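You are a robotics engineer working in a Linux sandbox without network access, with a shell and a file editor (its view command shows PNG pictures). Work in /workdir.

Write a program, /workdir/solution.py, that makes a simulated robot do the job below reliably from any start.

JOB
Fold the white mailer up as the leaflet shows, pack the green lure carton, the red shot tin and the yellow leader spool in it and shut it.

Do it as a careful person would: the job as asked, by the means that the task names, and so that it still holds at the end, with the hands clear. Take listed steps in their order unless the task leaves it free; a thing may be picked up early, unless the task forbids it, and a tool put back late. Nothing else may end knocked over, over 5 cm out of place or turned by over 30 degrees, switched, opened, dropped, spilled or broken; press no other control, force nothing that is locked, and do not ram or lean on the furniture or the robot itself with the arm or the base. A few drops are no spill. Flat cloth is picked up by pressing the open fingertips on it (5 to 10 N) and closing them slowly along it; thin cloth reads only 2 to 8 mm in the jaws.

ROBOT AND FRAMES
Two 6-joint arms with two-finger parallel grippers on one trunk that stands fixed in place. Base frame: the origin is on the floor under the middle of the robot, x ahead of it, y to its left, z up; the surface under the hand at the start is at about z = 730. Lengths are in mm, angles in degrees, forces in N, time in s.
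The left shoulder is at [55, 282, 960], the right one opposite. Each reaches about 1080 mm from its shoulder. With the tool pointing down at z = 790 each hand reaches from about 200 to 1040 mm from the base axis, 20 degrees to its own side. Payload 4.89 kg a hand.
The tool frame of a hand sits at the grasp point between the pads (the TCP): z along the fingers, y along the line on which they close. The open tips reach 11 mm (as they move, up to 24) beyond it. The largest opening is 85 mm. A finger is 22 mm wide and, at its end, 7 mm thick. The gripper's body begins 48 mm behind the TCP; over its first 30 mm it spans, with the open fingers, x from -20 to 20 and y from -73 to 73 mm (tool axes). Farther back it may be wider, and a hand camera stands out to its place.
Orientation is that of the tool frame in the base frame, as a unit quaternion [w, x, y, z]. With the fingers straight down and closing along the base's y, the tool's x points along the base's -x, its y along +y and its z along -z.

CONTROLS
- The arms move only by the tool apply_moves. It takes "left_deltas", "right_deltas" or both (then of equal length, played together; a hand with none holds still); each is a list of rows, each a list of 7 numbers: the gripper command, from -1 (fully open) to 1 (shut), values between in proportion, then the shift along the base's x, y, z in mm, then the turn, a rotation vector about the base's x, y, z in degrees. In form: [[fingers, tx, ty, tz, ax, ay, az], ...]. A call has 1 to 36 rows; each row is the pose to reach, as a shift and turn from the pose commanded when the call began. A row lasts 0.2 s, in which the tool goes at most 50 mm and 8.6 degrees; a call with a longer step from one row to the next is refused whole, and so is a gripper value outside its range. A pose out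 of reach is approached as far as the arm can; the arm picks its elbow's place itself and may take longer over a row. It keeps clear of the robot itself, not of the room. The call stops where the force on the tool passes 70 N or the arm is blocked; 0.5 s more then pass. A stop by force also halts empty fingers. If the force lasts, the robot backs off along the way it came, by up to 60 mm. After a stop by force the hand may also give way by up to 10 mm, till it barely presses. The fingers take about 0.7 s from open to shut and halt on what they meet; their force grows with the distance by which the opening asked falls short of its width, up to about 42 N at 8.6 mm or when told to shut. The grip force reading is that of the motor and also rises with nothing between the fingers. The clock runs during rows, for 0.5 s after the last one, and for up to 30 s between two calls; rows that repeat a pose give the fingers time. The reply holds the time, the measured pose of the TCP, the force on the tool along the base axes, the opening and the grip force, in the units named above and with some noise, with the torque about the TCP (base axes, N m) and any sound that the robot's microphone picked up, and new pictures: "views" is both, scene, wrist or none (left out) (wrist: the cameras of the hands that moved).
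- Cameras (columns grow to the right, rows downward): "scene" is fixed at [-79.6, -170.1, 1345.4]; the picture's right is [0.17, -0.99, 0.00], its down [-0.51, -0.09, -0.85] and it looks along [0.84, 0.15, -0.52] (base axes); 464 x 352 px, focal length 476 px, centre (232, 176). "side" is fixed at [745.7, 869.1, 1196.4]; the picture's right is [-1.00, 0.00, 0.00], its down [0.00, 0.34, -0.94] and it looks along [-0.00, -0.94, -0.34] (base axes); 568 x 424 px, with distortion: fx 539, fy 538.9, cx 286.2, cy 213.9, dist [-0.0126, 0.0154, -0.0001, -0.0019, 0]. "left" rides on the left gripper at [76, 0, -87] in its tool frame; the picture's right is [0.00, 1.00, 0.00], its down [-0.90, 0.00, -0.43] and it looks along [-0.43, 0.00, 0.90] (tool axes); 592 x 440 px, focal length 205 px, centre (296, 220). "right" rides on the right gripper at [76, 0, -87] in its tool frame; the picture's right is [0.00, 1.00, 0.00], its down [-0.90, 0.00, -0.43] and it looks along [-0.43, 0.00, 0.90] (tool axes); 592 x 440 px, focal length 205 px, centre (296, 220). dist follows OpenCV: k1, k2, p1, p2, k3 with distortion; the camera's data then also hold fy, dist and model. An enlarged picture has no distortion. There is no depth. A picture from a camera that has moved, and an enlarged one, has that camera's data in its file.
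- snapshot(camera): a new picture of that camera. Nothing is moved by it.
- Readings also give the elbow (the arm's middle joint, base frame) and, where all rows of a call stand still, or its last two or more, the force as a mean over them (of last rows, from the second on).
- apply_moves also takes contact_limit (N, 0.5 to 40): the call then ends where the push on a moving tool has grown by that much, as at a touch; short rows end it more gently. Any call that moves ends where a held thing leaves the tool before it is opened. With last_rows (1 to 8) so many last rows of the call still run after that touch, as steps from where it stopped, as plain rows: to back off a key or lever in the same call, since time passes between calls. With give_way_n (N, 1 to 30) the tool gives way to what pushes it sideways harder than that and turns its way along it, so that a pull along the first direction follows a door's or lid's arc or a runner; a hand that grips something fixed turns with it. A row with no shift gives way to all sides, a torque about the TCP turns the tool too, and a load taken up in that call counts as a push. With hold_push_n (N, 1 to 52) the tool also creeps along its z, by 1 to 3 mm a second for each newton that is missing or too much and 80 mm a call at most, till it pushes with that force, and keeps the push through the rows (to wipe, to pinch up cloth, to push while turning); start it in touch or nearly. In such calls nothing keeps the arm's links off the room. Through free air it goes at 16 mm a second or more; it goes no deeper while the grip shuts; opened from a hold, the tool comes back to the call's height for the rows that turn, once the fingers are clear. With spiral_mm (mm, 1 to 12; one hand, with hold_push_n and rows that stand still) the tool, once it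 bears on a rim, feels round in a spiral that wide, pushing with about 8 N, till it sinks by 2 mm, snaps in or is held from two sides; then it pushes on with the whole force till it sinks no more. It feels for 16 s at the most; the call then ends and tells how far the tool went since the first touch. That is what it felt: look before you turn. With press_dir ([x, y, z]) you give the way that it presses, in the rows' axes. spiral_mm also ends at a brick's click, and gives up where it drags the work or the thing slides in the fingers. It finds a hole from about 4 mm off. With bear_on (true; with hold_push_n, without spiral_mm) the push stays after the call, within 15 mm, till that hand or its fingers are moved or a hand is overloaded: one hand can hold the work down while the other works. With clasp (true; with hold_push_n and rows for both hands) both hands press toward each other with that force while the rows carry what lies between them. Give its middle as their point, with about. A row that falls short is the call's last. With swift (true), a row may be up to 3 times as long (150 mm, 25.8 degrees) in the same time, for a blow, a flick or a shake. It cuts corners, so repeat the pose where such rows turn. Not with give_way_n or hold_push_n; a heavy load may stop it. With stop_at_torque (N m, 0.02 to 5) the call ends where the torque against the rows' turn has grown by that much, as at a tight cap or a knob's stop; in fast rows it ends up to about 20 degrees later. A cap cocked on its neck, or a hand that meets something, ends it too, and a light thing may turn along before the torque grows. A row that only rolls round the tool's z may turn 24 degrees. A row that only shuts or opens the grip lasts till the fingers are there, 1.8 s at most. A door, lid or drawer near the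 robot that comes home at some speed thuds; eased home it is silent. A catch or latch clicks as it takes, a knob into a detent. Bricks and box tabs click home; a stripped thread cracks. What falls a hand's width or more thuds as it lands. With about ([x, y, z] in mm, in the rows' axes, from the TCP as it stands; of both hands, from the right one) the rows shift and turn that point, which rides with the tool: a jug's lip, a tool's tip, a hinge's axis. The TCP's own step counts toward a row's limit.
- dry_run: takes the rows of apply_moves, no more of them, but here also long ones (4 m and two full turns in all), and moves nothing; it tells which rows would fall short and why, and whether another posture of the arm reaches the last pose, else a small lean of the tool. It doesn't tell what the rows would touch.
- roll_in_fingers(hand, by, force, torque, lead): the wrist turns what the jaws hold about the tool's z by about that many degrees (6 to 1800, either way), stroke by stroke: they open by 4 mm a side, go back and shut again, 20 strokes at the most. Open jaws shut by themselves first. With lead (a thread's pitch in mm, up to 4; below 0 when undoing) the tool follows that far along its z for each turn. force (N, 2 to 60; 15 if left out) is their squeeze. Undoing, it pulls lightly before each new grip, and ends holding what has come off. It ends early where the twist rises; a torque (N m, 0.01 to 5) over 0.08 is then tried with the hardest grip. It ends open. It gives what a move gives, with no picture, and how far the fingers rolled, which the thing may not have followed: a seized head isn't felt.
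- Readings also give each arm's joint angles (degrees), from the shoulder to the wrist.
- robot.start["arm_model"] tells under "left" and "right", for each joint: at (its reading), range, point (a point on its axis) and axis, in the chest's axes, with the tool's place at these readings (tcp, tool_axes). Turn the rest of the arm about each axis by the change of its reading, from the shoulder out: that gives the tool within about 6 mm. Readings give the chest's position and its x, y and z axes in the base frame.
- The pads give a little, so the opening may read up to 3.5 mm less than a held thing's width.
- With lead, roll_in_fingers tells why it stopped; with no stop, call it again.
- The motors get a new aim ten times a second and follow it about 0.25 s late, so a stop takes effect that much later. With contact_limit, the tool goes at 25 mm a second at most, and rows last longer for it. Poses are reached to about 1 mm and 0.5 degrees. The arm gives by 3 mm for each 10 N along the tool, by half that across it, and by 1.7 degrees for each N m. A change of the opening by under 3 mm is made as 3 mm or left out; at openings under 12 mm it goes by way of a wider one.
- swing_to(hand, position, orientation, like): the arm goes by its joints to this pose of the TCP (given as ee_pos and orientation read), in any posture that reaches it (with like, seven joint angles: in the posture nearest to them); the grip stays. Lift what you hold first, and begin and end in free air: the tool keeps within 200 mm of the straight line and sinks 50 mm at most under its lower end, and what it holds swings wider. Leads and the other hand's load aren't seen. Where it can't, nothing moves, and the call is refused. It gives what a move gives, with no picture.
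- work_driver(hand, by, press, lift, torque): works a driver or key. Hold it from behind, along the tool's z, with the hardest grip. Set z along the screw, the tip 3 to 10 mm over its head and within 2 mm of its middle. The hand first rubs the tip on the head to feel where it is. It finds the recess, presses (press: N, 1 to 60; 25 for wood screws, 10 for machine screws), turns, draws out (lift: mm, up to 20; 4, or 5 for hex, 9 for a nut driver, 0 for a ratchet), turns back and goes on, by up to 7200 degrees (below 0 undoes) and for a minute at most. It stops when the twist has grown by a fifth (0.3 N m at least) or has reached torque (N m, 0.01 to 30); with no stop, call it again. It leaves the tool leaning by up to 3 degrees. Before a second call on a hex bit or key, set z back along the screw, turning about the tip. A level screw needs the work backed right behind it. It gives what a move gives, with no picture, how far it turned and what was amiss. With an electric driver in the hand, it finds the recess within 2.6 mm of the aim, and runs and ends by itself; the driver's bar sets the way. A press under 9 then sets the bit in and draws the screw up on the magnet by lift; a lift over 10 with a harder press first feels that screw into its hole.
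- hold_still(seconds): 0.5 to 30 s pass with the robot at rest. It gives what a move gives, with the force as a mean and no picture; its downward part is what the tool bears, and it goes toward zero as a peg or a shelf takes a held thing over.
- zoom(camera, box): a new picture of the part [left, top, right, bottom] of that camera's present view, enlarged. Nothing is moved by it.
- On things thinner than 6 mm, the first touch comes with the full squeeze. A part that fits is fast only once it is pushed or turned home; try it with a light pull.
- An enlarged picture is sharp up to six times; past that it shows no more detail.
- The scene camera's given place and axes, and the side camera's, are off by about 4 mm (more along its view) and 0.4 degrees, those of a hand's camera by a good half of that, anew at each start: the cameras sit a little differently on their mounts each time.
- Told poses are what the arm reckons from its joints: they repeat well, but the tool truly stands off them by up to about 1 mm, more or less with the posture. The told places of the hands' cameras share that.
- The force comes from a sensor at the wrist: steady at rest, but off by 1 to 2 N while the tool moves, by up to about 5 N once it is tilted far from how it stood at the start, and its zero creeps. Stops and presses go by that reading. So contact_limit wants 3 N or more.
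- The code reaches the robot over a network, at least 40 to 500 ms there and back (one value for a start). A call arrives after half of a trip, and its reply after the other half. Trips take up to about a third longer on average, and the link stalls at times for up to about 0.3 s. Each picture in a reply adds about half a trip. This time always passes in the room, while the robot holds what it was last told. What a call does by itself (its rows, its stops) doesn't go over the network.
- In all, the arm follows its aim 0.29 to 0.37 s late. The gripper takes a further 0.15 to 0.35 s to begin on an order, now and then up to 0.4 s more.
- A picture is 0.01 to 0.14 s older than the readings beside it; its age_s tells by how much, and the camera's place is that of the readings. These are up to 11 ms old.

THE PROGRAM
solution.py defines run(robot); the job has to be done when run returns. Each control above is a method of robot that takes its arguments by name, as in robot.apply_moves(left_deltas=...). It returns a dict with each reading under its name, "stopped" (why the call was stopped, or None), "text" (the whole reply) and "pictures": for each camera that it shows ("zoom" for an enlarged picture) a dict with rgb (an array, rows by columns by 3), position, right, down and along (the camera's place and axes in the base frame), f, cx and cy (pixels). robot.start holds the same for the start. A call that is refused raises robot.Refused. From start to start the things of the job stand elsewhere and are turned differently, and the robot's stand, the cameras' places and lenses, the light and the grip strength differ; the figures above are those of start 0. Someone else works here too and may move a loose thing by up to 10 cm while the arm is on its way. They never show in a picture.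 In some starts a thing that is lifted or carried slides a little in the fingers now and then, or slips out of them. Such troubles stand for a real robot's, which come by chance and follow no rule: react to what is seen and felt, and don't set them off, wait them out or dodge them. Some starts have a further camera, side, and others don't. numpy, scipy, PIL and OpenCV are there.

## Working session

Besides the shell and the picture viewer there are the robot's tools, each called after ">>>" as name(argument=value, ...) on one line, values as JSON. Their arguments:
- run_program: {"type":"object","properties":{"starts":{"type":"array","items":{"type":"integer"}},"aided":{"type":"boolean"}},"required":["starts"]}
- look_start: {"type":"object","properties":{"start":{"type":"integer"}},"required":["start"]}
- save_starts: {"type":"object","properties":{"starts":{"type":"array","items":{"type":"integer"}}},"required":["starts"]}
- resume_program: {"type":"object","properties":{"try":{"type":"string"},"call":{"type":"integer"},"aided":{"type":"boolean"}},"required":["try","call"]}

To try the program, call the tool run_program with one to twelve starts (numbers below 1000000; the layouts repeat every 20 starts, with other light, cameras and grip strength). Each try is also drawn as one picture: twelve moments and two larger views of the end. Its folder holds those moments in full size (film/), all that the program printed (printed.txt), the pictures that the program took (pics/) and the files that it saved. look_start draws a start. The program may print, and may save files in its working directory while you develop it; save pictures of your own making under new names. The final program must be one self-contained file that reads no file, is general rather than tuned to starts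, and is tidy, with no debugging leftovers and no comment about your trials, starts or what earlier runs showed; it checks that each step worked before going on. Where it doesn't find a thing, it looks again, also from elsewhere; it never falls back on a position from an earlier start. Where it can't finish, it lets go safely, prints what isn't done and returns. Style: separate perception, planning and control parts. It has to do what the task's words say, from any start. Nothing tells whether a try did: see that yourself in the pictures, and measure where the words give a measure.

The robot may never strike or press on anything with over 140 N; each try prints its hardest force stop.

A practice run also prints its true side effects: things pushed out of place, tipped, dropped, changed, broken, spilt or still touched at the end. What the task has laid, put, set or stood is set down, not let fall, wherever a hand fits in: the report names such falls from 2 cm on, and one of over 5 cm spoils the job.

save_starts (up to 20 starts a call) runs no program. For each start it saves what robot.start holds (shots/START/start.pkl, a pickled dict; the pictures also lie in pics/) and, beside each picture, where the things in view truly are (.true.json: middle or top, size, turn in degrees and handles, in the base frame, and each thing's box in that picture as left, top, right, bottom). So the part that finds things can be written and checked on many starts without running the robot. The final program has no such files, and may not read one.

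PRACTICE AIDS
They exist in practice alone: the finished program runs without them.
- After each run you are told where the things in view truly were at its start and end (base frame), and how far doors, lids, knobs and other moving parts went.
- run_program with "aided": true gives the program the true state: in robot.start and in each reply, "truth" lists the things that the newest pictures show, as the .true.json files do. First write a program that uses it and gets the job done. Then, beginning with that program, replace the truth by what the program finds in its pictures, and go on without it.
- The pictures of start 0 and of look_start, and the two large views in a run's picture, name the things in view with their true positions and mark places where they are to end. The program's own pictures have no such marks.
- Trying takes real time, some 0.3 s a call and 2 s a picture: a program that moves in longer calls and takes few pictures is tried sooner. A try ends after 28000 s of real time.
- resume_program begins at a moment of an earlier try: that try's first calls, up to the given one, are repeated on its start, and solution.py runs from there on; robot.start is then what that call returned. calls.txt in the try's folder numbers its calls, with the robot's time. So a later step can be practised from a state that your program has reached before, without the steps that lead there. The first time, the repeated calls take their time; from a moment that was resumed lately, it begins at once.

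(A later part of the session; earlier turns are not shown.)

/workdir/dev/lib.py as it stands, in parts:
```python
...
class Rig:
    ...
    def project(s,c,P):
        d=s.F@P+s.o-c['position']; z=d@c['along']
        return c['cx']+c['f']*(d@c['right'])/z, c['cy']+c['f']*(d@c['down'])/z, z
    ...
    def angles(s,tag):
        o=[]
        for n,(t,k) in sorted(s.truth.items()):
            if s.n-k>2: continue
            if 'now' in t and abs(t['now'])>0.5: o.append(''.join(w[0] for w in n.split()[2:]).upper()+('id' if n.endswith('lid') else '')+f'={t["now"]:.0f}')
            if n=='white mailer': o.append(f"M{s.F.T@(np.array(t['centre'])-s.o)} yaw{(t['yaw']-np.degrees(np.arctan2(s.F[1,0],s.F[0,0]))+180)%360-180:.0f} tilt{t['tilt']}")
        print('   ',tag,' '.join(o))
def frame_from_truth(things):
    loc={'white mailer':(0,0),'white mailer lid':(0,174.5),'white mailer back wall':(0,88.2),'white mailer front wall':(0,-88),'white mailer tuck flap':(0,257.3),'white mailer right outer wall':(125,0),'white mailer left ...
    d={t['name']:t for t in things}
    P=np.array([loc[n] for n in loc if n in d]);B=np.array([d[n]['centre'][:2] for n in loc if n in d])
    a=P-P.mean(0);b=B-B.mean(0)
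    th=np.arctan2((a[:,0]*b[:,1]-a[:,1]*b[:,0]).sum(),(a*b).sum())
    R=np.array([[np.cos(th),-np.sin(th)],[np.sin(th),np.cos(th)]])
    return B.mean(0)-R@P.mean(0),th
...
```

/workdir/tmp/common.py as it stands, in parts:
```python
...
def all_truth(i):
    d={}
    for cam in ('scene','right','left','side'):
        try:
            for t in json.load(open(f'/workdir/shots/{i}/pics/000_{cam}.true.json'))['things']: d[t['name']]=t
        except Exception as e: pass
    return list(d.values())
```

```bash
cd /workdir && python3 - <<'E'
import pickle,numpy as np,cv2
from PIL import Image
T=[]
for i in (0,3,5,9,12,16,18,11):
    st=pickle.load(open(f'shots/{i}/start.pkl','rb'))
    T.append(np.hstack([cv2.resize(st['pictures'][k]['rgb'],(444,330)) for k in ('left','right')]))
Image.fromarray(np.vstack([np.hstack(T[i:i+2]) for i in range(0,8,2)])).save('tmp/hands.jpg',quality=85)
E
```

```text
(no output)
```

View /workdir/tmp/hands.jpg

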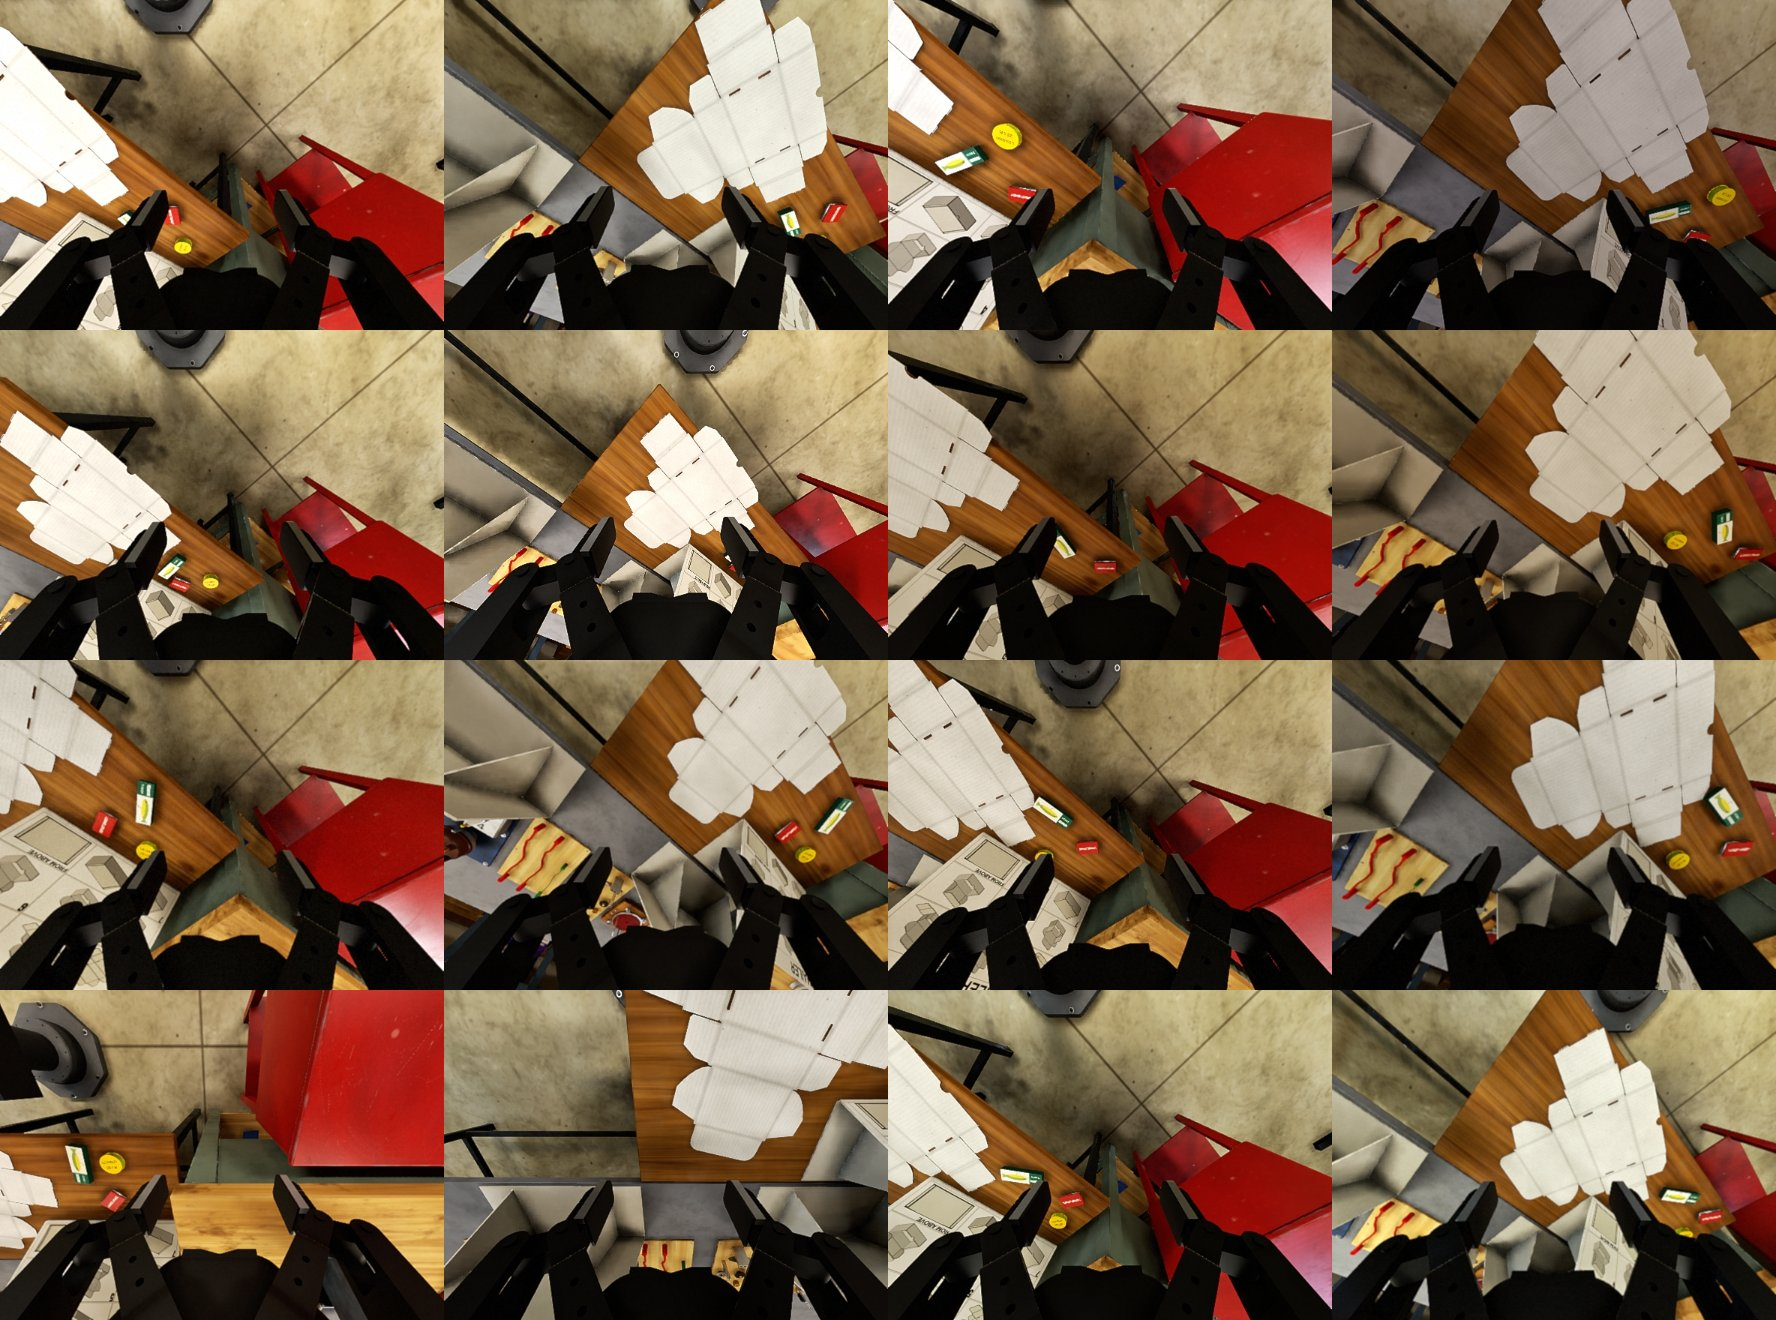

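```bash
mkdir -p /workdir/src && cd /workdir
cat > src/a_base.py <<'E'
"""Fold the white mailer, pack the carton, the tin and the spool in it, and shut it.

Parts: geometry and the model of the mailer, perception, planning, control.

Lengths are in mm and angles in degrees. The mailer's own frame has its origin on the table under the middle of the
mailer's floor, x toward its right wall, y toward its lid and z up. A hand's pose is the place of its shut fingertips
and the matrix of its tool axes.
"""
import re
from collections import namedtuple

import cv2
import numpy as np
from scipy.spatial.transform import Rotation

# ======================================================================================================================
# Geometry and the model of the mailer
# ======================================================================================================================

X, Y, Z = np.eye(3)
TABLE = 730.0
LEFT, RIGHT = -1, 1
NAME = {LEFT: 'left', RIGHT: 'right'}


def vec(*values):
    return np.array(values, float)


def unit(v):
    return v / np.linalg.norm(v, axis=-1, keepdims=True)


def cos_sin(angle):
    return np.cos(np.radians(angle)), np.sin(np.radians(angle))


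def heading(angle):
    return vec(*cos_sin(angle), 0)


def wrap(angle, period=360):
    return (angle + period / 2) % period - period / 2


def rot(axis, angle):
    x, y, z = unit(np.asarray(axis, float))
    cross = np.array([[0, -z, y], [z, 0, -x], [-y, x, 0]])
    c, s = cos_sin(angle)
    return np.eye(3) + s * cross + (1 - c) * cross @ cross


class Frame:
    """A place on the table and a turn about the vertical, in the base frame."""

    def __init__(self, x, y, yaw):
        self.x, self.y, self.yaw = x, y, yaw
        self.origin, self.axes = vec(x, y, TABLE), rot(Z, yaw)

    def to_base(self, points):
        return points @ self.axes.T + self.origin

    def from_base(self, points):
        return (points - self.origin) @ self.axes

    def moved(self, dx, dy, turn=0.0):
        return Frame(*self.to_base(vec(dx, dy, 0))[:2], self.yaw + turn)

    def offset(self, other):
        """Shift and turn that lead from this frame to the other."""
        return vec(*self.from_base(other.origin)[:2], wrap(other.yaw - self.yaw))


MID = 1.5                       # half the card's thickness: the creases turn about its middle
HX, HY = 93.2, 56.4             # the creases round the floor
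WALL, STRIP = 63.0, 6.7         # height of the walls, width of a side wall's top
LID, TUCK = 109.6, 56.5         # lengths of the lid and of its tuck flap
LID_X, EAR_X = 82.0, 90.0       # the creases of the lid's wings and of the ears
RIM = MID + WALL

Panel = namedtuple('Panel', 'parent hinge outward outline')


def part(kind, side):
    return f'{NAME[side]} {kind}'


def make_panels():
    """The panels of the flat blank: what each hangs on, a point on its crease, its way out, its outline."""
    def arc(x, y, radius, start, end):
        return [(x + radius * c, y + radius * s) for c, s in zip(*cos_sin(np.linspace(start, end, 6)))]

    def both(half):
        return half + [(-x, y) for x, y in half[::-1]]

    wall, lid = HY + WALL, HY + WALL + LID
    top, inner = HX + WALL, HX + WALL + STRIP
    ear = [(EAR_X, 58.9), (141, 58.9), (141, 102.4), (117, 115.4), (EAR_X, 116.9)]
    wing = [(LID_X, 122), (103, 128), (121, 144), (135, 168), (135, 204), (LID_X, 222)]
    panels = {
        'floor': Panel(None, None, None, both([(HX, -HY), (HX, HY)])),
        'front': Panel('floor', -HY * Y, -Y, both([(EAR_X, -HY), (EAR_X, -wall)] + arc(0, -wall, 10.5, 0, 80))),
        'back': Panel('floor', HY * Y, Y, both([(EAR_X, HY), (EAR_X, wall)])),
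        'lid': Panel('back', wall * Y, Y, both([(LID_X, wall), (LID_X, lid)])),
        'tuck': Panel('lid', lid * Y, Y, both([(77, lid)] + arc(55, lid + TUCK - 22, 22, 0, 90)))}
    for side in (LEFT, RIGHT):
        for kind, parent, crease, outline in (
                ('front ear', 'front', EAR_X, [(x, -y) for x, y in ear]),
                ('back ear', 'back', EAR_X, ear),
                ('wing', 'lid', LID_X, wing),
                ('outer', 'floor', HX, [(HX, -57.5), (top, -57.5), (top, 57.5), (HX, 57.5)]),
                ('top', part('outer', side), top, [(top, -55), (inner, -55), (inner, 55), (top, 55)]),
                ('inner', part('top', side), inner, [(inner, -53.5), (223.5, -50.5), (223.5, 50.5), (inner, 53.5)])):
            panels[part(kind, side)] = Panel(parent, side * crease * X, side * X, [(side * x, y) for x, y in outline])
    return panels


PANELS = make_panels()


def fold_panels(angles):
    """Rotations and shifts that take each panel from the flat blank to its place at these crease angles."""
    placed = {}
    for name, panel in PANELS.items():
        if panel.parent is None:
            placed[name] = np.eye(3), np.zeros(3)
            continue
        turn, hinge = rot(np.cross(panel.outward, Z), angles.get(name, 0)), panel.hinge + MID * Z
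        base_turn, base_shift = placed[panel.parent]
        placed[name] = base_turn @ turn, base_turn @ (hinge - turn @ hinge) + base_shift
    return np.array([p[0] for p in placed.values()]), np.array([p[1] for p in placed.values()])


class Mailer:
    """What is believed of the mailer: its frame and the angles of its creases (0 is flat)."""

    def __init__(self, frame, angles=()):
        self.frame, self.angles = frame, dict(angles)


Item = namedtuple('Item', 'name length width height is_round')
ITEMS = (Item('green lure carton', 105, 36, 17, False),
         Item('red shot tin', 64, 44, 16, False),
         Item('yellow leader spool', 52, 52, 16, True))


def item_outline(item):
    """Points round an item's foot, in its own frame."""
    if item.is_round:
        return np.array([heading(a) * item.width / 2 for a in range(0, 360, 15)])
    return np.array([(x * item.length / 2, y * item.width / 2, 0) for x, y in ((1, 1), (-1, 1), (-1, -1), (1, -1))])
E
cat > src/b_see.py <<'E'


# ======================================================================================================================
# Perception
# ======================================================================================================================

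class View:
    """A picture with its camera. `mount` is a shift (mm) and a turn (degrees) of the camera in its own axes."""

    def __init__(self, camera, picture):
        self.camera, self.data = camera, picture
        self.rgb = np.asarray(picture['rgb'], np.float32)
        self.position = np.asarray(picture['position'], float)
        self.axes = np.array([picture['right'], picture['down'], picture['along']], float)
        self.blue = cv2.GaussianBlur(self.rgb[..., 2], (0, 0), 0.5)

    def eye(self, mount):
        return self.position + mount[:3] @ self.axes

    def project(self, points, mount):
        """Pixels of points in the base frame; those behind the camera land far outside the picture."""
        local = (points - self.eye(mount)) @ self.axes.T
        local = local - np.cross(np.radians(mount[3:6]), local)
        depth = np.maximum(local[..., 2], 1e-3)
        x, y = np.clip(local[..., 0] / depth, -3, 3), np.clip(local[..., 1] / depth, -3, 3)
        data = self.data
        if data.get('dist') is not None:
            k1, k2, p1, p2, k3 = data['dist']
            r2 = np.minimum(x * x + y * y, 1.5)
            gain = 1 + k1 * r2 + k2 * r2 ** 2 + k3 * r2 ** 3
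            x, y = x * gain + 2 * p1 * x * y + p2 * (r2 + 2 * x * x), y * gain + 2 * p2 * x * y + p1 * (r2 + 2 * y * y)
        return np.stack([data['cx'] + data['f'] * x, data['cy'] + data.get('fy', data['f']) * y], -1) - 0.5

    def contains(self, pixels, border=3):
        height, width = self.blue.shape
        return np.all((pixels > border) & (pixels < (width - 1 - border, height - 1 - border)), -1)


def sample(image, pixels):
    """The image's values at a two-dimensional array of pixels; 0 outside."""
    return cv2.remap(image, np.ascontiguousarray(pixels, np.float32), None, cv2.INTER_LINEAR)


def colours(rgb):
    """Masks of the colours that matter here."""
    red, green, blue = np.moveaxis(rgb, -1, 0) + 1
    g, b = green / red, blue / red
    return {'wood': (red > 35) & (g > 0.38) & (g < 0.70) & (b < 0.75 * g),
            'white': (blue > 85) & (b > 0.74) & (b < 1.25) & (g > 0.85) & (g < 1.15),
            'red': (red > 60) & (g < 0.5) & (b > 0.8 * g),
            'yellow': (red > 85) & (g > 0.76) & (g < 1.2) & (b < 0.45),
            'green': (green > 18) & (g > 1.35) & (green > 0.95 * blue),
            'dark': rgb.max(-1) < 35}


class Grid:
    """A raster over the table, in the base frame."""

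    def __init__(self, low, high, step):
        self.low, self.step = np.asarray(low, float), step
        self.xy = np.stack(np.meshgrid(*(np.arange(a, b, step) for a, b in zip(low, high))), -1).astype(float)

    def at(self, height):
        return np.dstack([self.xy, np.full(self.xy.shape[:2], TABLE + height)])

    def cells(self, points):
        return (points[..., :2] - self.low) / self.step


def paint(outlines, yaw, step, radius):
    """A square mask, centred on the origin, of outlines turned by yaw."""
    half = int(radius / step)
    mask = np.zeros((2 * half + 1, 2 * half + 1), np.uint8)
    for outline in outlines:
        points = np.asarray(outline, float)[:, :2] @ rot(Z, yaw)[:2, :2].T / step + half
        cv2.fillPoly(mask, [np.round(points * 16).astype(np.int32)], 1, shift=4)
    return mask


class Outline:
    """Points along the edges of all panels, and which of them a camera can make out."""

    def __init__(self):
        self.labels = np.full((620, 620), -1, np.int16)
        for index, panel in enumerate(PANELS.values()):
            self.labels[paint([panel.outline], 0, 1, 310)[:620, :620] > 0] = index
        names = list(PANELS)
        parents = np.array([names.index(p.parent) if p.parent else -2 for p in PANELS.values()] + [-2])
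        points, normals, owners = [], [], []
        for index, panel in enumerate(PANELS.values()):
            corners = np.array(panel.outline, float)
            sense = np.sign(cv2.contourArea(corners.astype(np.float32), True))
            for a, b in zip(corners, np.roll(corners, -1, 0)):
                count = max(int(np.linalg.norm(b - a) / 5), 1)
                points += [(*(a + (b - a) * (k + 0.5) / count), MID) for k in range(count)]
                normals += [sense * unit(vec(b[1] - a[1], a[0] - b[0], 0))] * count
                owners += [index] * count
        self.points, self.normals, self.owners = np.array(points), np.array(normals), np.array(owners)
        beside = self.label(self.points + 1.2 * self.normals)
        self.crease = (parents[beside] == self.owners) | (parents[self.owners] == beside)

    def label(self, points):
        cells = np.clip(np.round(points[..., :2]).astype(int) + 310, 0, 619)
        return self.labels[cells[..., 1], cells[..., 0]]

    def first_hit(self, eye, points, turns, shifts):
        """How far along the rays from the eye through the points the first panel lies (1 is at the point)."""
        start = np.einsum('pi,pij->pj', eye - shifts, turns)[:, None]
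        rays = (points - eye) @ turns
        reach = (MID - start[..., 2]) / np.where(abs(rays[..., 2]) < 1e-6, 1e-6, rays[..., 2])
        on_panel = self.label(start + np.clip(reach, -9, 9)[..., None] * rays) == np.arange(len(turns))[:, None]
        return np.where(on_panel & (reach > 0), reach, np.inf).min(0)

    def seen(self, mailer, eye, only=None):
        """Edges where white card ends for this eye: (panel, point and direction on the flat blank, a point inside)."""
        keep = slice(None) if only is None else np.isin(self.owners, [list(PANELS).index(n) for n in only])
        owners, points, normals, crease = self.owners[keep], self.points[keep], self.normals[keep], self.crease[keep]
        turns, shifts = fold_panels(mailer.angles)
        eye = mailer.frame.from_base(eye)
        toward = unit(np.einsum('ni,nij->nj', eye - shifts[owners], turns[owners]) - points)
        along = np.cross(Z, normals)
        across = unit(np.cross(along, toward)) * np.sign(toward[:, 2:])
        edge = points + MID * np.where(crease[:, None], across, np.sign(toward[:, 2:]) * Z)

        def hit(flat):
            return self.first_hit(eye, np.einsum('nij,nj->ni', turns[owners], flat) + shifts[owners], turns, shifts)

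        open_to_view = (hit(edge - 2.5 * normals) > 0.975) & (hit(edge + 2 * across) > 0.975)
        silhouette = np.isinf(hit(edge + 3 * across))
        cut_face = ~crease & (np.sum(toward * normals, 1) > 0.35)
        good = open_to_view & (abs(toward[:, 2]) > 0.12) & (silhouette | cut_face)
        return owners[good], edge[good], along[good], (edge - across)[good]


Edges = namedtuple('Edges', 'view owners points pixels normals')


class Eyes:
    """Finds the mailer and the items in pictures, and learns how the hands' cameras sit on their mounts."""

    MOUNT_SPREAD = vec(2, 2, 2, 0.3, 0.3, 0.3)

    def __init__(self):
        self.outline = Outline()
        self.mounts = {camera: np.zeros(6) for camera in ('left', 'right', 'scene', 'side')}

    def from_above(self, view, points):
        """The view's colour masks at a raster of points."""
        pixels = view.project(points, self.mounts[view.camera])
        masks = colours(sample(view.rgb, pixels))
        inside = view.contains(pixels, 1)
        return {name: mask & inside for name, mask in masks.items()} | {'seen': inside & ~masks['dark']}

    def find_blank(self, views):
        """The frame in which the flat blank's outline best parts white from wood, and how well it does (0 to 1)."""
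        grid = Grid((0, -800), (1200, 800), 6)
        masks = [self.from_above(view, grid.at(2 * MID)) for view in views]
        wood, white = (sum(m[name].astype(np.float32) for m in masks) for name in ('wood', 'white'))
        evidence = (white - wood) / np.maximum(white + wood, 1)
        best = (-1, None)
        for yaw in range(0, 360, 4):
            body = paint([p.outline for p in PANELS.values()], yaw, grid.step, 330)
            inner, outer = body - cv2.erode(body, None, iterations=2), cv2.dilate(body, None, iterations=2) - body
            kernel = inner / inner.sum() - outer / outer.sum()
            score = cv2.filter2D(evidence, -1, kernel.astype(np.float32), borderType=cv2.BORDER_CONSTANT) / 2
            cell = np.unravel_index(score.argmax(), score.shape)
            if score[cell] > best[0]:
                best = (float(score[cell]), Frame(*grid.xy[cell], yaw))
        return best[1], best[0]

    @staticmethod
    def placed(mailer, owners, points):
        turns, shifts = fold_panels(mailer.angles)
        return mailer.frame.to_base(np.einsum('nij,nj->ni', turns[owners], points) + shifts[owners])

    def expected_edges(self, mailer, view, only=None):
        """Where the mailer's edges should be in the view, leaving out those that the black hands hide."""
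        mount = self.mounts[view.camera]
        owners, points, along, inside = self.outline.seen(mailer, view.eye(mount), only)
        pixels, ahead, inner = (view.project(self.placed(mailer, owners, p), mount)
                                for p in (points, points + along, inside))
        normals = unit((ahead - pixels)[:, ::-1] * (1, -1) + 1e-9)
        normals *= np.sign(np.sum(normals * (pixels - inner), 1))[:, None]
        keep = view.contains(pixels)
        if keep.any():
            around = sample(view.rgb, pixels[:, None] + normals[:, None] * vec(-5, -2.5)[:, None])
            keep &= around.max((1, 2)) > 32
        return Edges(view, owners[keep], points[keep], pixels[keep], normals[keep])

    @staticmethod
    def contrast(edges, reach):
        """How sharply white ends (0 to 1) at offsets across the edges; also the offsets and the blue's slope there."""
        offsets = np.arange(-reach - 1.5, reach + 1.6, 0.5)
        blue = sample(edges.view.blue, edges.pixels[:, None] + edges.normals[:, None] * offsets[:, None])
        inside, outside = blue[:, :-6], np.minimum(blue[:, 5:-1], blue[:, 6:])
        strength = np.clip(np.log((inside + 12) / (outside + 12)) / 0.6, 0, 1) * (inside > 45)
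        return strength, offsets[3:-3], blue[:, 2:-4] - blue[:, 4:-2]

    def found_edges(self, edges, reach):
        """The edges moved to where the picture has them; those without a clear step there are left out."""
        if not len(edges.pixels):
            return edges
        strength, offsets, slope = self.contrast(edges, reach)
        peaks = (slope[:, 1:-1] >= slope[:, :-2]) & (slope[:, 1:-1] > slope[:, 2:]) & (slope[:, 1:-1] > 6)
        merit = peaks * strength[:, 1:-1] * (1 - 0.3 * abs(offsets[1:-1]) / reach)
        rows, best = np.arange(len(merit)), merit.argmax(1) + 1
        before, peak, after = (slope[rows, best + k] for k in (-1, 0, 1))
        offset = offsets[best] + 0.25 * (after - before) / np.maximum(2 * peak - before - after, 1e-3)
        keep = merit.max(1) > 0.35
        pixels = edges.pixels + edges.normals * offset[:, None]
        return Edges(edges.view, edges.owners[keep], edges.points[keep], pixels[keep], edges.normals[keep])

    def fit(self, mailer, views, creases=(), reaches=(8, 4, 2.5), calibrate=False):
        """Fits the mailer's frame and the named creases to the views' edges, with `calibrate` the mounts too."""
        cameras = sorted({view.camera for view in views}) if calibrate else []
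        spread = np.concatenate([(30, 30, 10), [8] * len(creases)] + [self.MOUNT_SPREAD] * len(cameras))
        prior = np.concatenate([(0, 0, 0), [mailer.angles.get(c, 0) for c in creases], np.zeros(6 * len(cameras))])
        values = np.concatenate([prior[:3 + len(creases)]] + [self.mounts[c] for c in cameras])

        def unpack(v):
            mounts = dict(zip(cameras, v[3 + len(creases):].reshape(-1, 6)))
            return Mailer(mailer.frame.moved(*v[:3]), mailer.angles | dict(zip(creases, v[3:]))), self.mounts | mounts

        def errors(v, found):
            guess, mounts = unpack(v)
            return np.concatenate([
                np.sum((e.view.project(self.placed(guess, e.owners, e.points), mounts[e.view.camera]) - e.pixels)
                       * e.normals, 1) for e in found])

        for reach in reaches:
            guess, self.mounts = unpack(values)
            found = [self.found_edges(self.expected_edges(guess, view), reach) for view in views]
            error = errors(values, found)
            slopes = np.array([errors(values + step, found) - error for step in 0.01 * np.eye(len(values))]).T / 0.01
            change = np.zeros(len(values))
            for scale in np.geomspace(reach / 2, 0.6, 8):
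                weights = 1 / (1 + ((error + slopes @ change) / scale) ** 2) / 4
                change = -np.linalg.solve((slopes.T * weights) @ slopes + np.diag(spread ** -2.0),
                                          (slopes.T * weights) @ error + (values - prior) / spread ** 2)
            values = values + change
        guess, self.mounts = unpack(values)
        return guess

    def support(self, mailer, views, only=None, reach=1.5):
        """For each expected edge point, how clearly the views show it (0 to 1)."""
        expected = [self.expected_edges(mailer, view, only) for view in views]
        return np.concatenate([self.contrast(e, reach)[0].max(1) for e in expected if len(e.pixels)] + [np.zeros(0)])

    def agreement(self, mailer, views, only=None):
        """The share of the expected edges that the views show."""
        support = self.support(mailer, views, only)
        return support.sum() / (len(support) + 3)
E
cat > tmp/t_blank.py <<'E'
import sys,pickle,time; sys.path.insert(0,'tmp'); import common
for f in ('a_base','b_see'): exec(open(f'src/{f}.py').read())
np.set_printoptions(precision=1,suppress=True,linewidth=200)
for i in range(20):
    st=pickle.load(open(f'shots/{i}/start.pkl','rb')); o,th=common.frame_from_truth(common.all_truth(i)); T=Frame(*o,np.degrees(th))
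    t=time.time(); E=Eyes(); V=[View(k,p) for k,p in st['pictures'].items()]
    F,q=E.find_blank(V); t1=time.time()-t
    H=[v for v in V if v.camera in('left','right')]
    m=E.fit(Mailer(F),H,reaches=(12,8,4,2.5),calibrate=True)
    print(i,T.offset(F),round(q,2),T.offset(m.frame),[round(E.agreement(m,[v]),2) for v in H],E.mounts['left'],E.mounts['right'],round(t1,1),round(time.time()-t,1))
E
python3 tmp/t_blank.py
```

```text
0 [-2.5  0.3  1.1] 0.71 [ 0.3 -1.1 -0.1] [np.float64(0.96), np.float64(0.91)] [-0.9 -0.8  0.2  0.1 -0.1  0.2] [ 0.9 -0.   1.7  0.1 -0.1 -0.1] 0.4 0.6
1 [-1.5 -1.1 -1.9] 0.74 [ 3.8 -1.4  0.2] [np.float64(0.97), np.float64(0.9)] [-0.5 -2.5  0.7  0.2  0.   0.2] [ 0.6 -0.2  4.9 -0.1  0.   0.1] 0.4 0.5
2 [-1.6 -0.5 -0.2] 0.67 [-1.7 -0.6  0.1] [np.float64(0.97), np.float64(0.9)] [-1.5 -1.   0.8  0.3  0.1  0.1] [ 1.5 -0.4  2.1  0.1 -0.   0.1] 0.4 0.5
3 [ 6.1 -2.   1.5] 0.58 [ 0.7  0.1 -0.2] [np.float64(0.96), np.float64(0.93)] [-0.3 -0.3  0.3  0.1  0.1  0. ] [ 0.3 -0.7  1.7  0.3 -0.1 -0. ] 0.4 0.5
4 [-1.2  1.5 -1.7] 0.43 [-2.6  1.9 -0.4] [np.float64(0.95), np.float64(0.9)] [-1.1 -1.1  1.   0.1  0.   0.2] [ 1.1 -0.4  2.1  0.  -0.   0. ] 0.4 0.5
5 [ 3.8 -4.6 -0.5] 0.71 [ 1.3 -3.9  0.4] [np.float64(0.93), np.float64(0.89)] [-0.7 -1.3  3.4  0.1  0.2  0.1] [ 0.7 -0.5  0.4  0.1 -0.  -0.1] 0.4 0.5
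6 [ 2.4 -0.3 -1. ] 0.74 [ 1.7 -1.9 -0.1] [np.float64(0.98), np.float64(0.9)] [-3.3 -1.1  1.3  0.2 -0.2  0. ] [ 3.3  1.2 -1.5 -0.   0.3  0.1] 0.4 0.5
7 [ 3.7 -1.   1.9] 0.55 [-0.8 -0.5  0.3] [np.float64(0.98), np.float64(0.89)] [-1.9 -0.2 -0.5 -0.  -0.3 -0.2] [ 1.9 -0.4  1.7  0.1  0.   0.1] 0.4 0.5
8 [-5.3 -4.1 -1.5] 0.64 [ 0.9 -1.7 -0.1] [np.float64(0.98), np.float64(0.93)] [-1.5 -1.4  0.2  0.2 -0.2  0.1] [ 1.6 -0.2  3.1 -0.1 -0.1  0.1] 0.3 0.5
9 [6.3 2.5 0.9] 0.7 [0.8 1.8 0.2] [np.float64(0.97), np.float64(0.93)] [-2.8  0.6  1.6  0.1  0.1 -0. ] [ 2.7  0.2 -3.1  0.2  0.2 -0. ] 0.4 0.5
10 [-6.4 -2.5 -0.3] 0.7 [ 1.9 -2.3 -0.2] [np.float64(0.98), np.float64(0.94)] [-2.  -1.4  2.  -0.  -0.2  0.1] [ 2.  -1.4  3.8  0.1  0.1 -0.1] 0.4 0.5
11 [ 0.2 -3.3 -1.1] 0.54 [ 5.1  0.4 -0. ] [np.float64(0.96), np.float64(0.91)] [-0.6 -2.   1.   0.4  0.2  0.2] [ 0.6 -1.2  5.7  0.2 -0.1  0.1] 0.4 0.5
12 [-5.5  0.8 -0.9] 0.67 [ 1.7  0.3 -0. ] [np.float64(0.94), np.float64(0.93)] [-0.7 -0.4  1.  -0.   0.   0.2] [ 0.8 -0.8  1.6  0.1 -0.2 -0.3] 0.4 0.5
13 [ 3.3 -1.4  1.6] 0.59 [-0.1 -0.8 -0.2] [np.float64(0.98), np.float64(0.96)] [-1.1 -0.6 -0.1  0.2 -0.  -0. ] [ 1.1 -0.7  2.8  0.1 -0.1  0.1] 0.4 0.5
14 [-2.1 -1.6 -1.5] 0.67 [-0.5 -2.4 -0.2] [np.float64(0.98), np.float64(0.9)] [-2.  -0.5 -2.3  0.  -0.5  0.2] [ 2.  -0.8  5.1 -0.1 -0.1 -0. ] 0.4 0.5
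15 [8.9 8.3 0.5] 0.58 [ 3.2 -3.5 -0.3] [np.float64(0.99), np.float64(0.92)] [-0.4 -1.4  1.4  0.   0.1 -0. ] [ 0.4 -2.3  6.4  0.1 -0.2  0.1] 0.3 0.5
16 [-1.  -2.1 -2.2] 0.64 [ 0.4 -1.3 -0.5] [np.float64(0.95), np.float64(0.89)] [-0.4 -1.4  2.5  0.1  0.3  0.3] [ 0.4 -0.3  1.1  0.2 -0.1 -0.1] 0.3 0.5
17 [-2.1 -3.1 -0.4] 0.58 [-0.4 -2.6  0. ] [np.float64(0.94), np.float64(0.93)] [ 0.1 -1.6  2.5  0.2  0.3  0.1] [-0.1  0.3  0.3  0.1 -0.1  0. ] 0.4 0.5
18 [ 2.8 -1.5 -0.2] 0.72 [ 0.6 -2.3 -0. ] [np.float64(0.98), np.float64(0.88)] [-0.7  0.6 -0.4  0.  -0.1 -0.1] [ 0.7 -2.2  3.6  0.1 -0.3 -0.1] 0.3 0.5
19 [1.2 2.2 0.6] 0.54 [-2.   1.  -0.2] [np.float64(0.96), np.float64(0.87)] [-1.3  0.6  1.5 -0.   0.2 -0.1] [ 1.3 -1.  -0.7  0.2  0.2 -0.1] 0.4 0.5
```

```bash
cd /workdir && ls && ls src dev tmp | head -120 && cat src/a_base.py
```

```text
__pycache__
b.sh
dev
pics
runs
shots
solution.py
src
start0
tmp
dev:
e1.py
e2.py
e_close.py
lib.py
mkstarts.py
model.py
s1.py
s2.py
s3.py
s4.py
s5.py
s6.py
starts.py

src:
a_base.py
b_see.py

tmp:
c1.py
common.py
grip.py
hands.jpg
lay.py
leaf.jpg
o.jpg
o.png
o2.py
o3.py
o4.py
orthos.png
ov.py
scenes.png
t1.py
t2.py
t3.py
t_blank.py
"""Fold the white mailer, pack the carton, the tin and the spool in it, and shut it.

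Parts: geometry and the model of the mailer, perception, planning, control.

Lengths are in mm and angles in degrees. The mailer's own frame has its origin on the table under the middle of the
mailer's floor, x toward its right wall, y toward its lid and z up. A hand's pose is the place of its shut fingertips
and the matrix of its tool axes.
"""
import re
from collections import namedtuple

import cv2
import numpy as np
from scipy.spatial.transform import Rotation

# ======================================================================================================================
# Geometry and the model of the mailer
# ======================================================================================================================

X, Y, Z = np.eye(3)
TABLE = 730.0
LEFT, RIGHT = -1, 1
NAME = {LEFT: 'left', RIGHT: 'right'}


def vec(*values):
    return np.array(values, float)


def unit(v):
    return v / np.linalg.norm(v, axis=-1, keepdims=True)


def cos_sin(angle):
    return np.cos(np.radians(angle)), np.sin(np.radians(angle))


def heading(angle):
    return vec(*cos_sin(angle), 0)


def wrap(angle, period=360):
    return (angle + period / 2) % period - period / 2


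def rot(axis, angle):
    x, y, z = unit(np.asarray(axis, float))
    cross = np.array([[0, -z, y], [z, 0, -x], [-y, x, 0]])
    c, s = cos_sin(angle)
    return np.eye(3) + s * cross + (1 - c) * cross @ cross


class Frame:
    """A place on the table and a turn about the vertical, in the base frame."""

    def __init__(self, x, y, yaw):
        self.x, self.y, self.yaw = x, y, yaw
        self.origin, self.axes = vec(x, y, TABLE), rot(Z, yaw)

    def to_base(self, points):
        return points @ self.axes.T + self.origin

    def from_base(self, points):
        return (points - self.origin) @ self.axes

    def moved(self, dx, dy, turn=0.0):
        return Frame(*self.to_base(vec(dx, dy, 0))[:2], self.yaw + turn)

    def offset(self, other):
        """Shift and turn that lead from this frame to the other."""
        return vec(*self.from_base(other.origin)[:2], wrap(other.yaw - self.yaw))


MID = 1.5                       # half the card's thickness: the creases turn about its middle
HX, HY = 93.2, 56.4             # the creases round the floor
WALL, STRIP = 63.0, 6.7         # height of the walls, width of a side wall's top
LID, TUCK = 109.6, 56.5         # lengths of the lid and of its tuck flap
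LID_X, EAR_X = 82.0, 90.0       # the creases of the lid's wings and of the ears
RIM = MID + WALL

Panel = namedtuple('Panel', 'parent hinge outward outline')


def part(kind, side):
    return f'{NAME[side]} {kind}'


def make_panels():
    """The panels of the flat blank: what each hangs on, a point on its crease, its way out, its outline."""
    def arc(x, y, radius, start, end):
        return [(x + radius * c, y + radius * s) for c, s in zip(*cos_sin(np.linspace(start, end, 6)))]

    def both(half):
        return half + [(-x, y) for x, y in half[::-1]]

    wall, lid = HY + WALL, HY + WALL + LID
    top, inner = HX + WALL, HX + WALL + STRIP
    ear = [(EAR_X, 58.9), (141, 58.9), (141, 102.4), (117, 115.4), (EAR_X, 116.9)]
    wing = [(LID_X, 122), (103, 128), (121, 144), (135, 168), (135, 204), (LID_X, 222)]
    panels = {
        'floor': Panel(None, None, None, both([(HX, -HY), (HX, HY)])),
        'front': Panel('floor', -HY * Y, -Y, both([(EAR_X, -HY), (EAR_X, -wall)] + arc(0, -wall, 10.5, 0, 80))),
        'back': Panel('floor', HY * Y, Y, both([(EAR_X, HY), (EAR_X, wall)])),
        'lid': Panel('back', wall * Y, Y, both([(LID_X, wall), (LID_X, lid)])),
        'tuck': Panel('lid', lid * Y, Y, both([(77, lid)] + arc(55, lid + TUCK - 22, 22, 0, 90)))}
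    for side in (LEFT, RIGHT):
        for kind, parent, crease, outline in (
                ('front ear', 'front', EAR_X, [(x, -y) for x, y in ear]),
                ('back ear', 'back', EAR_X, ear),
                ('wing', 'lid', LID_X, wing),
                ('outer', 'floor', HX, [(HX, -57.5), (top, -57.5), (top, 57.5), (HX, 57.5)]),
                ('top', part('outer', side), top, [(top, -55), (inner, -55), (inner, 55), (top, 55)]),
                ('inner', part('top', side), inner, [(inner, -53.5), (223.5, -50.5), (223.5, 50.5), (inner, 53.5)])):
            panels[part(kind, side)] = Panel(parent, side * crease * X, side * X, [(side * x, y) for x, y in outline])
    return panels


PANELS = make_panels()


def fold_panels(angles):
    """Rotations and shifts that take each panel from the flat blank to its place at these crease angles."""
    placed = {}
    for name, panel in PANELS.items():
        if panel.parent is None:
            placed[name] = np.eye(3), np.zeros(3)
            continue
        turn, hinge = rot(np.cross(panel.outward, Z), angles.get(name, 0)), panel.hinge + MID * Z
        base_turn, base_shift = placed[panel.parent]
        placed[name] = base_turn @ turn, base_turn @ (hinge - turn @ hinge) + base_shift
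    return np.array([p[0] for p in placed.values()]), np.array([p[1] for p in placed.values()])


class Mailer:
    """What is believed of the mailer: its frame and the angles of its creases (0 is flat)."""

    def __init__(self, frame, angles=()):
        self.frame, self.angles = frame, dict(angles)


Item = namedtuple('Item', 'name length width height is_round')
ITEMS = (Item('green lure carton', 105, 36, 17, False),
         Item('red shot tin', 64, 44, 16, False),
         Item('yellow leader spool', 52, 52, 16, True))


def item_outline(item):
    """Points round an item's foot, in its own frame."""
    if item.is_round:
        return np.array([heading(a) * item.width / 2 for a in range(0, 360, 15)])
    return np.array([(x * item.length / 2, y * item.width / 2, 0) for x, y in ((1, 1), (-1, 1), (-1, -1), (1, -1))])
```

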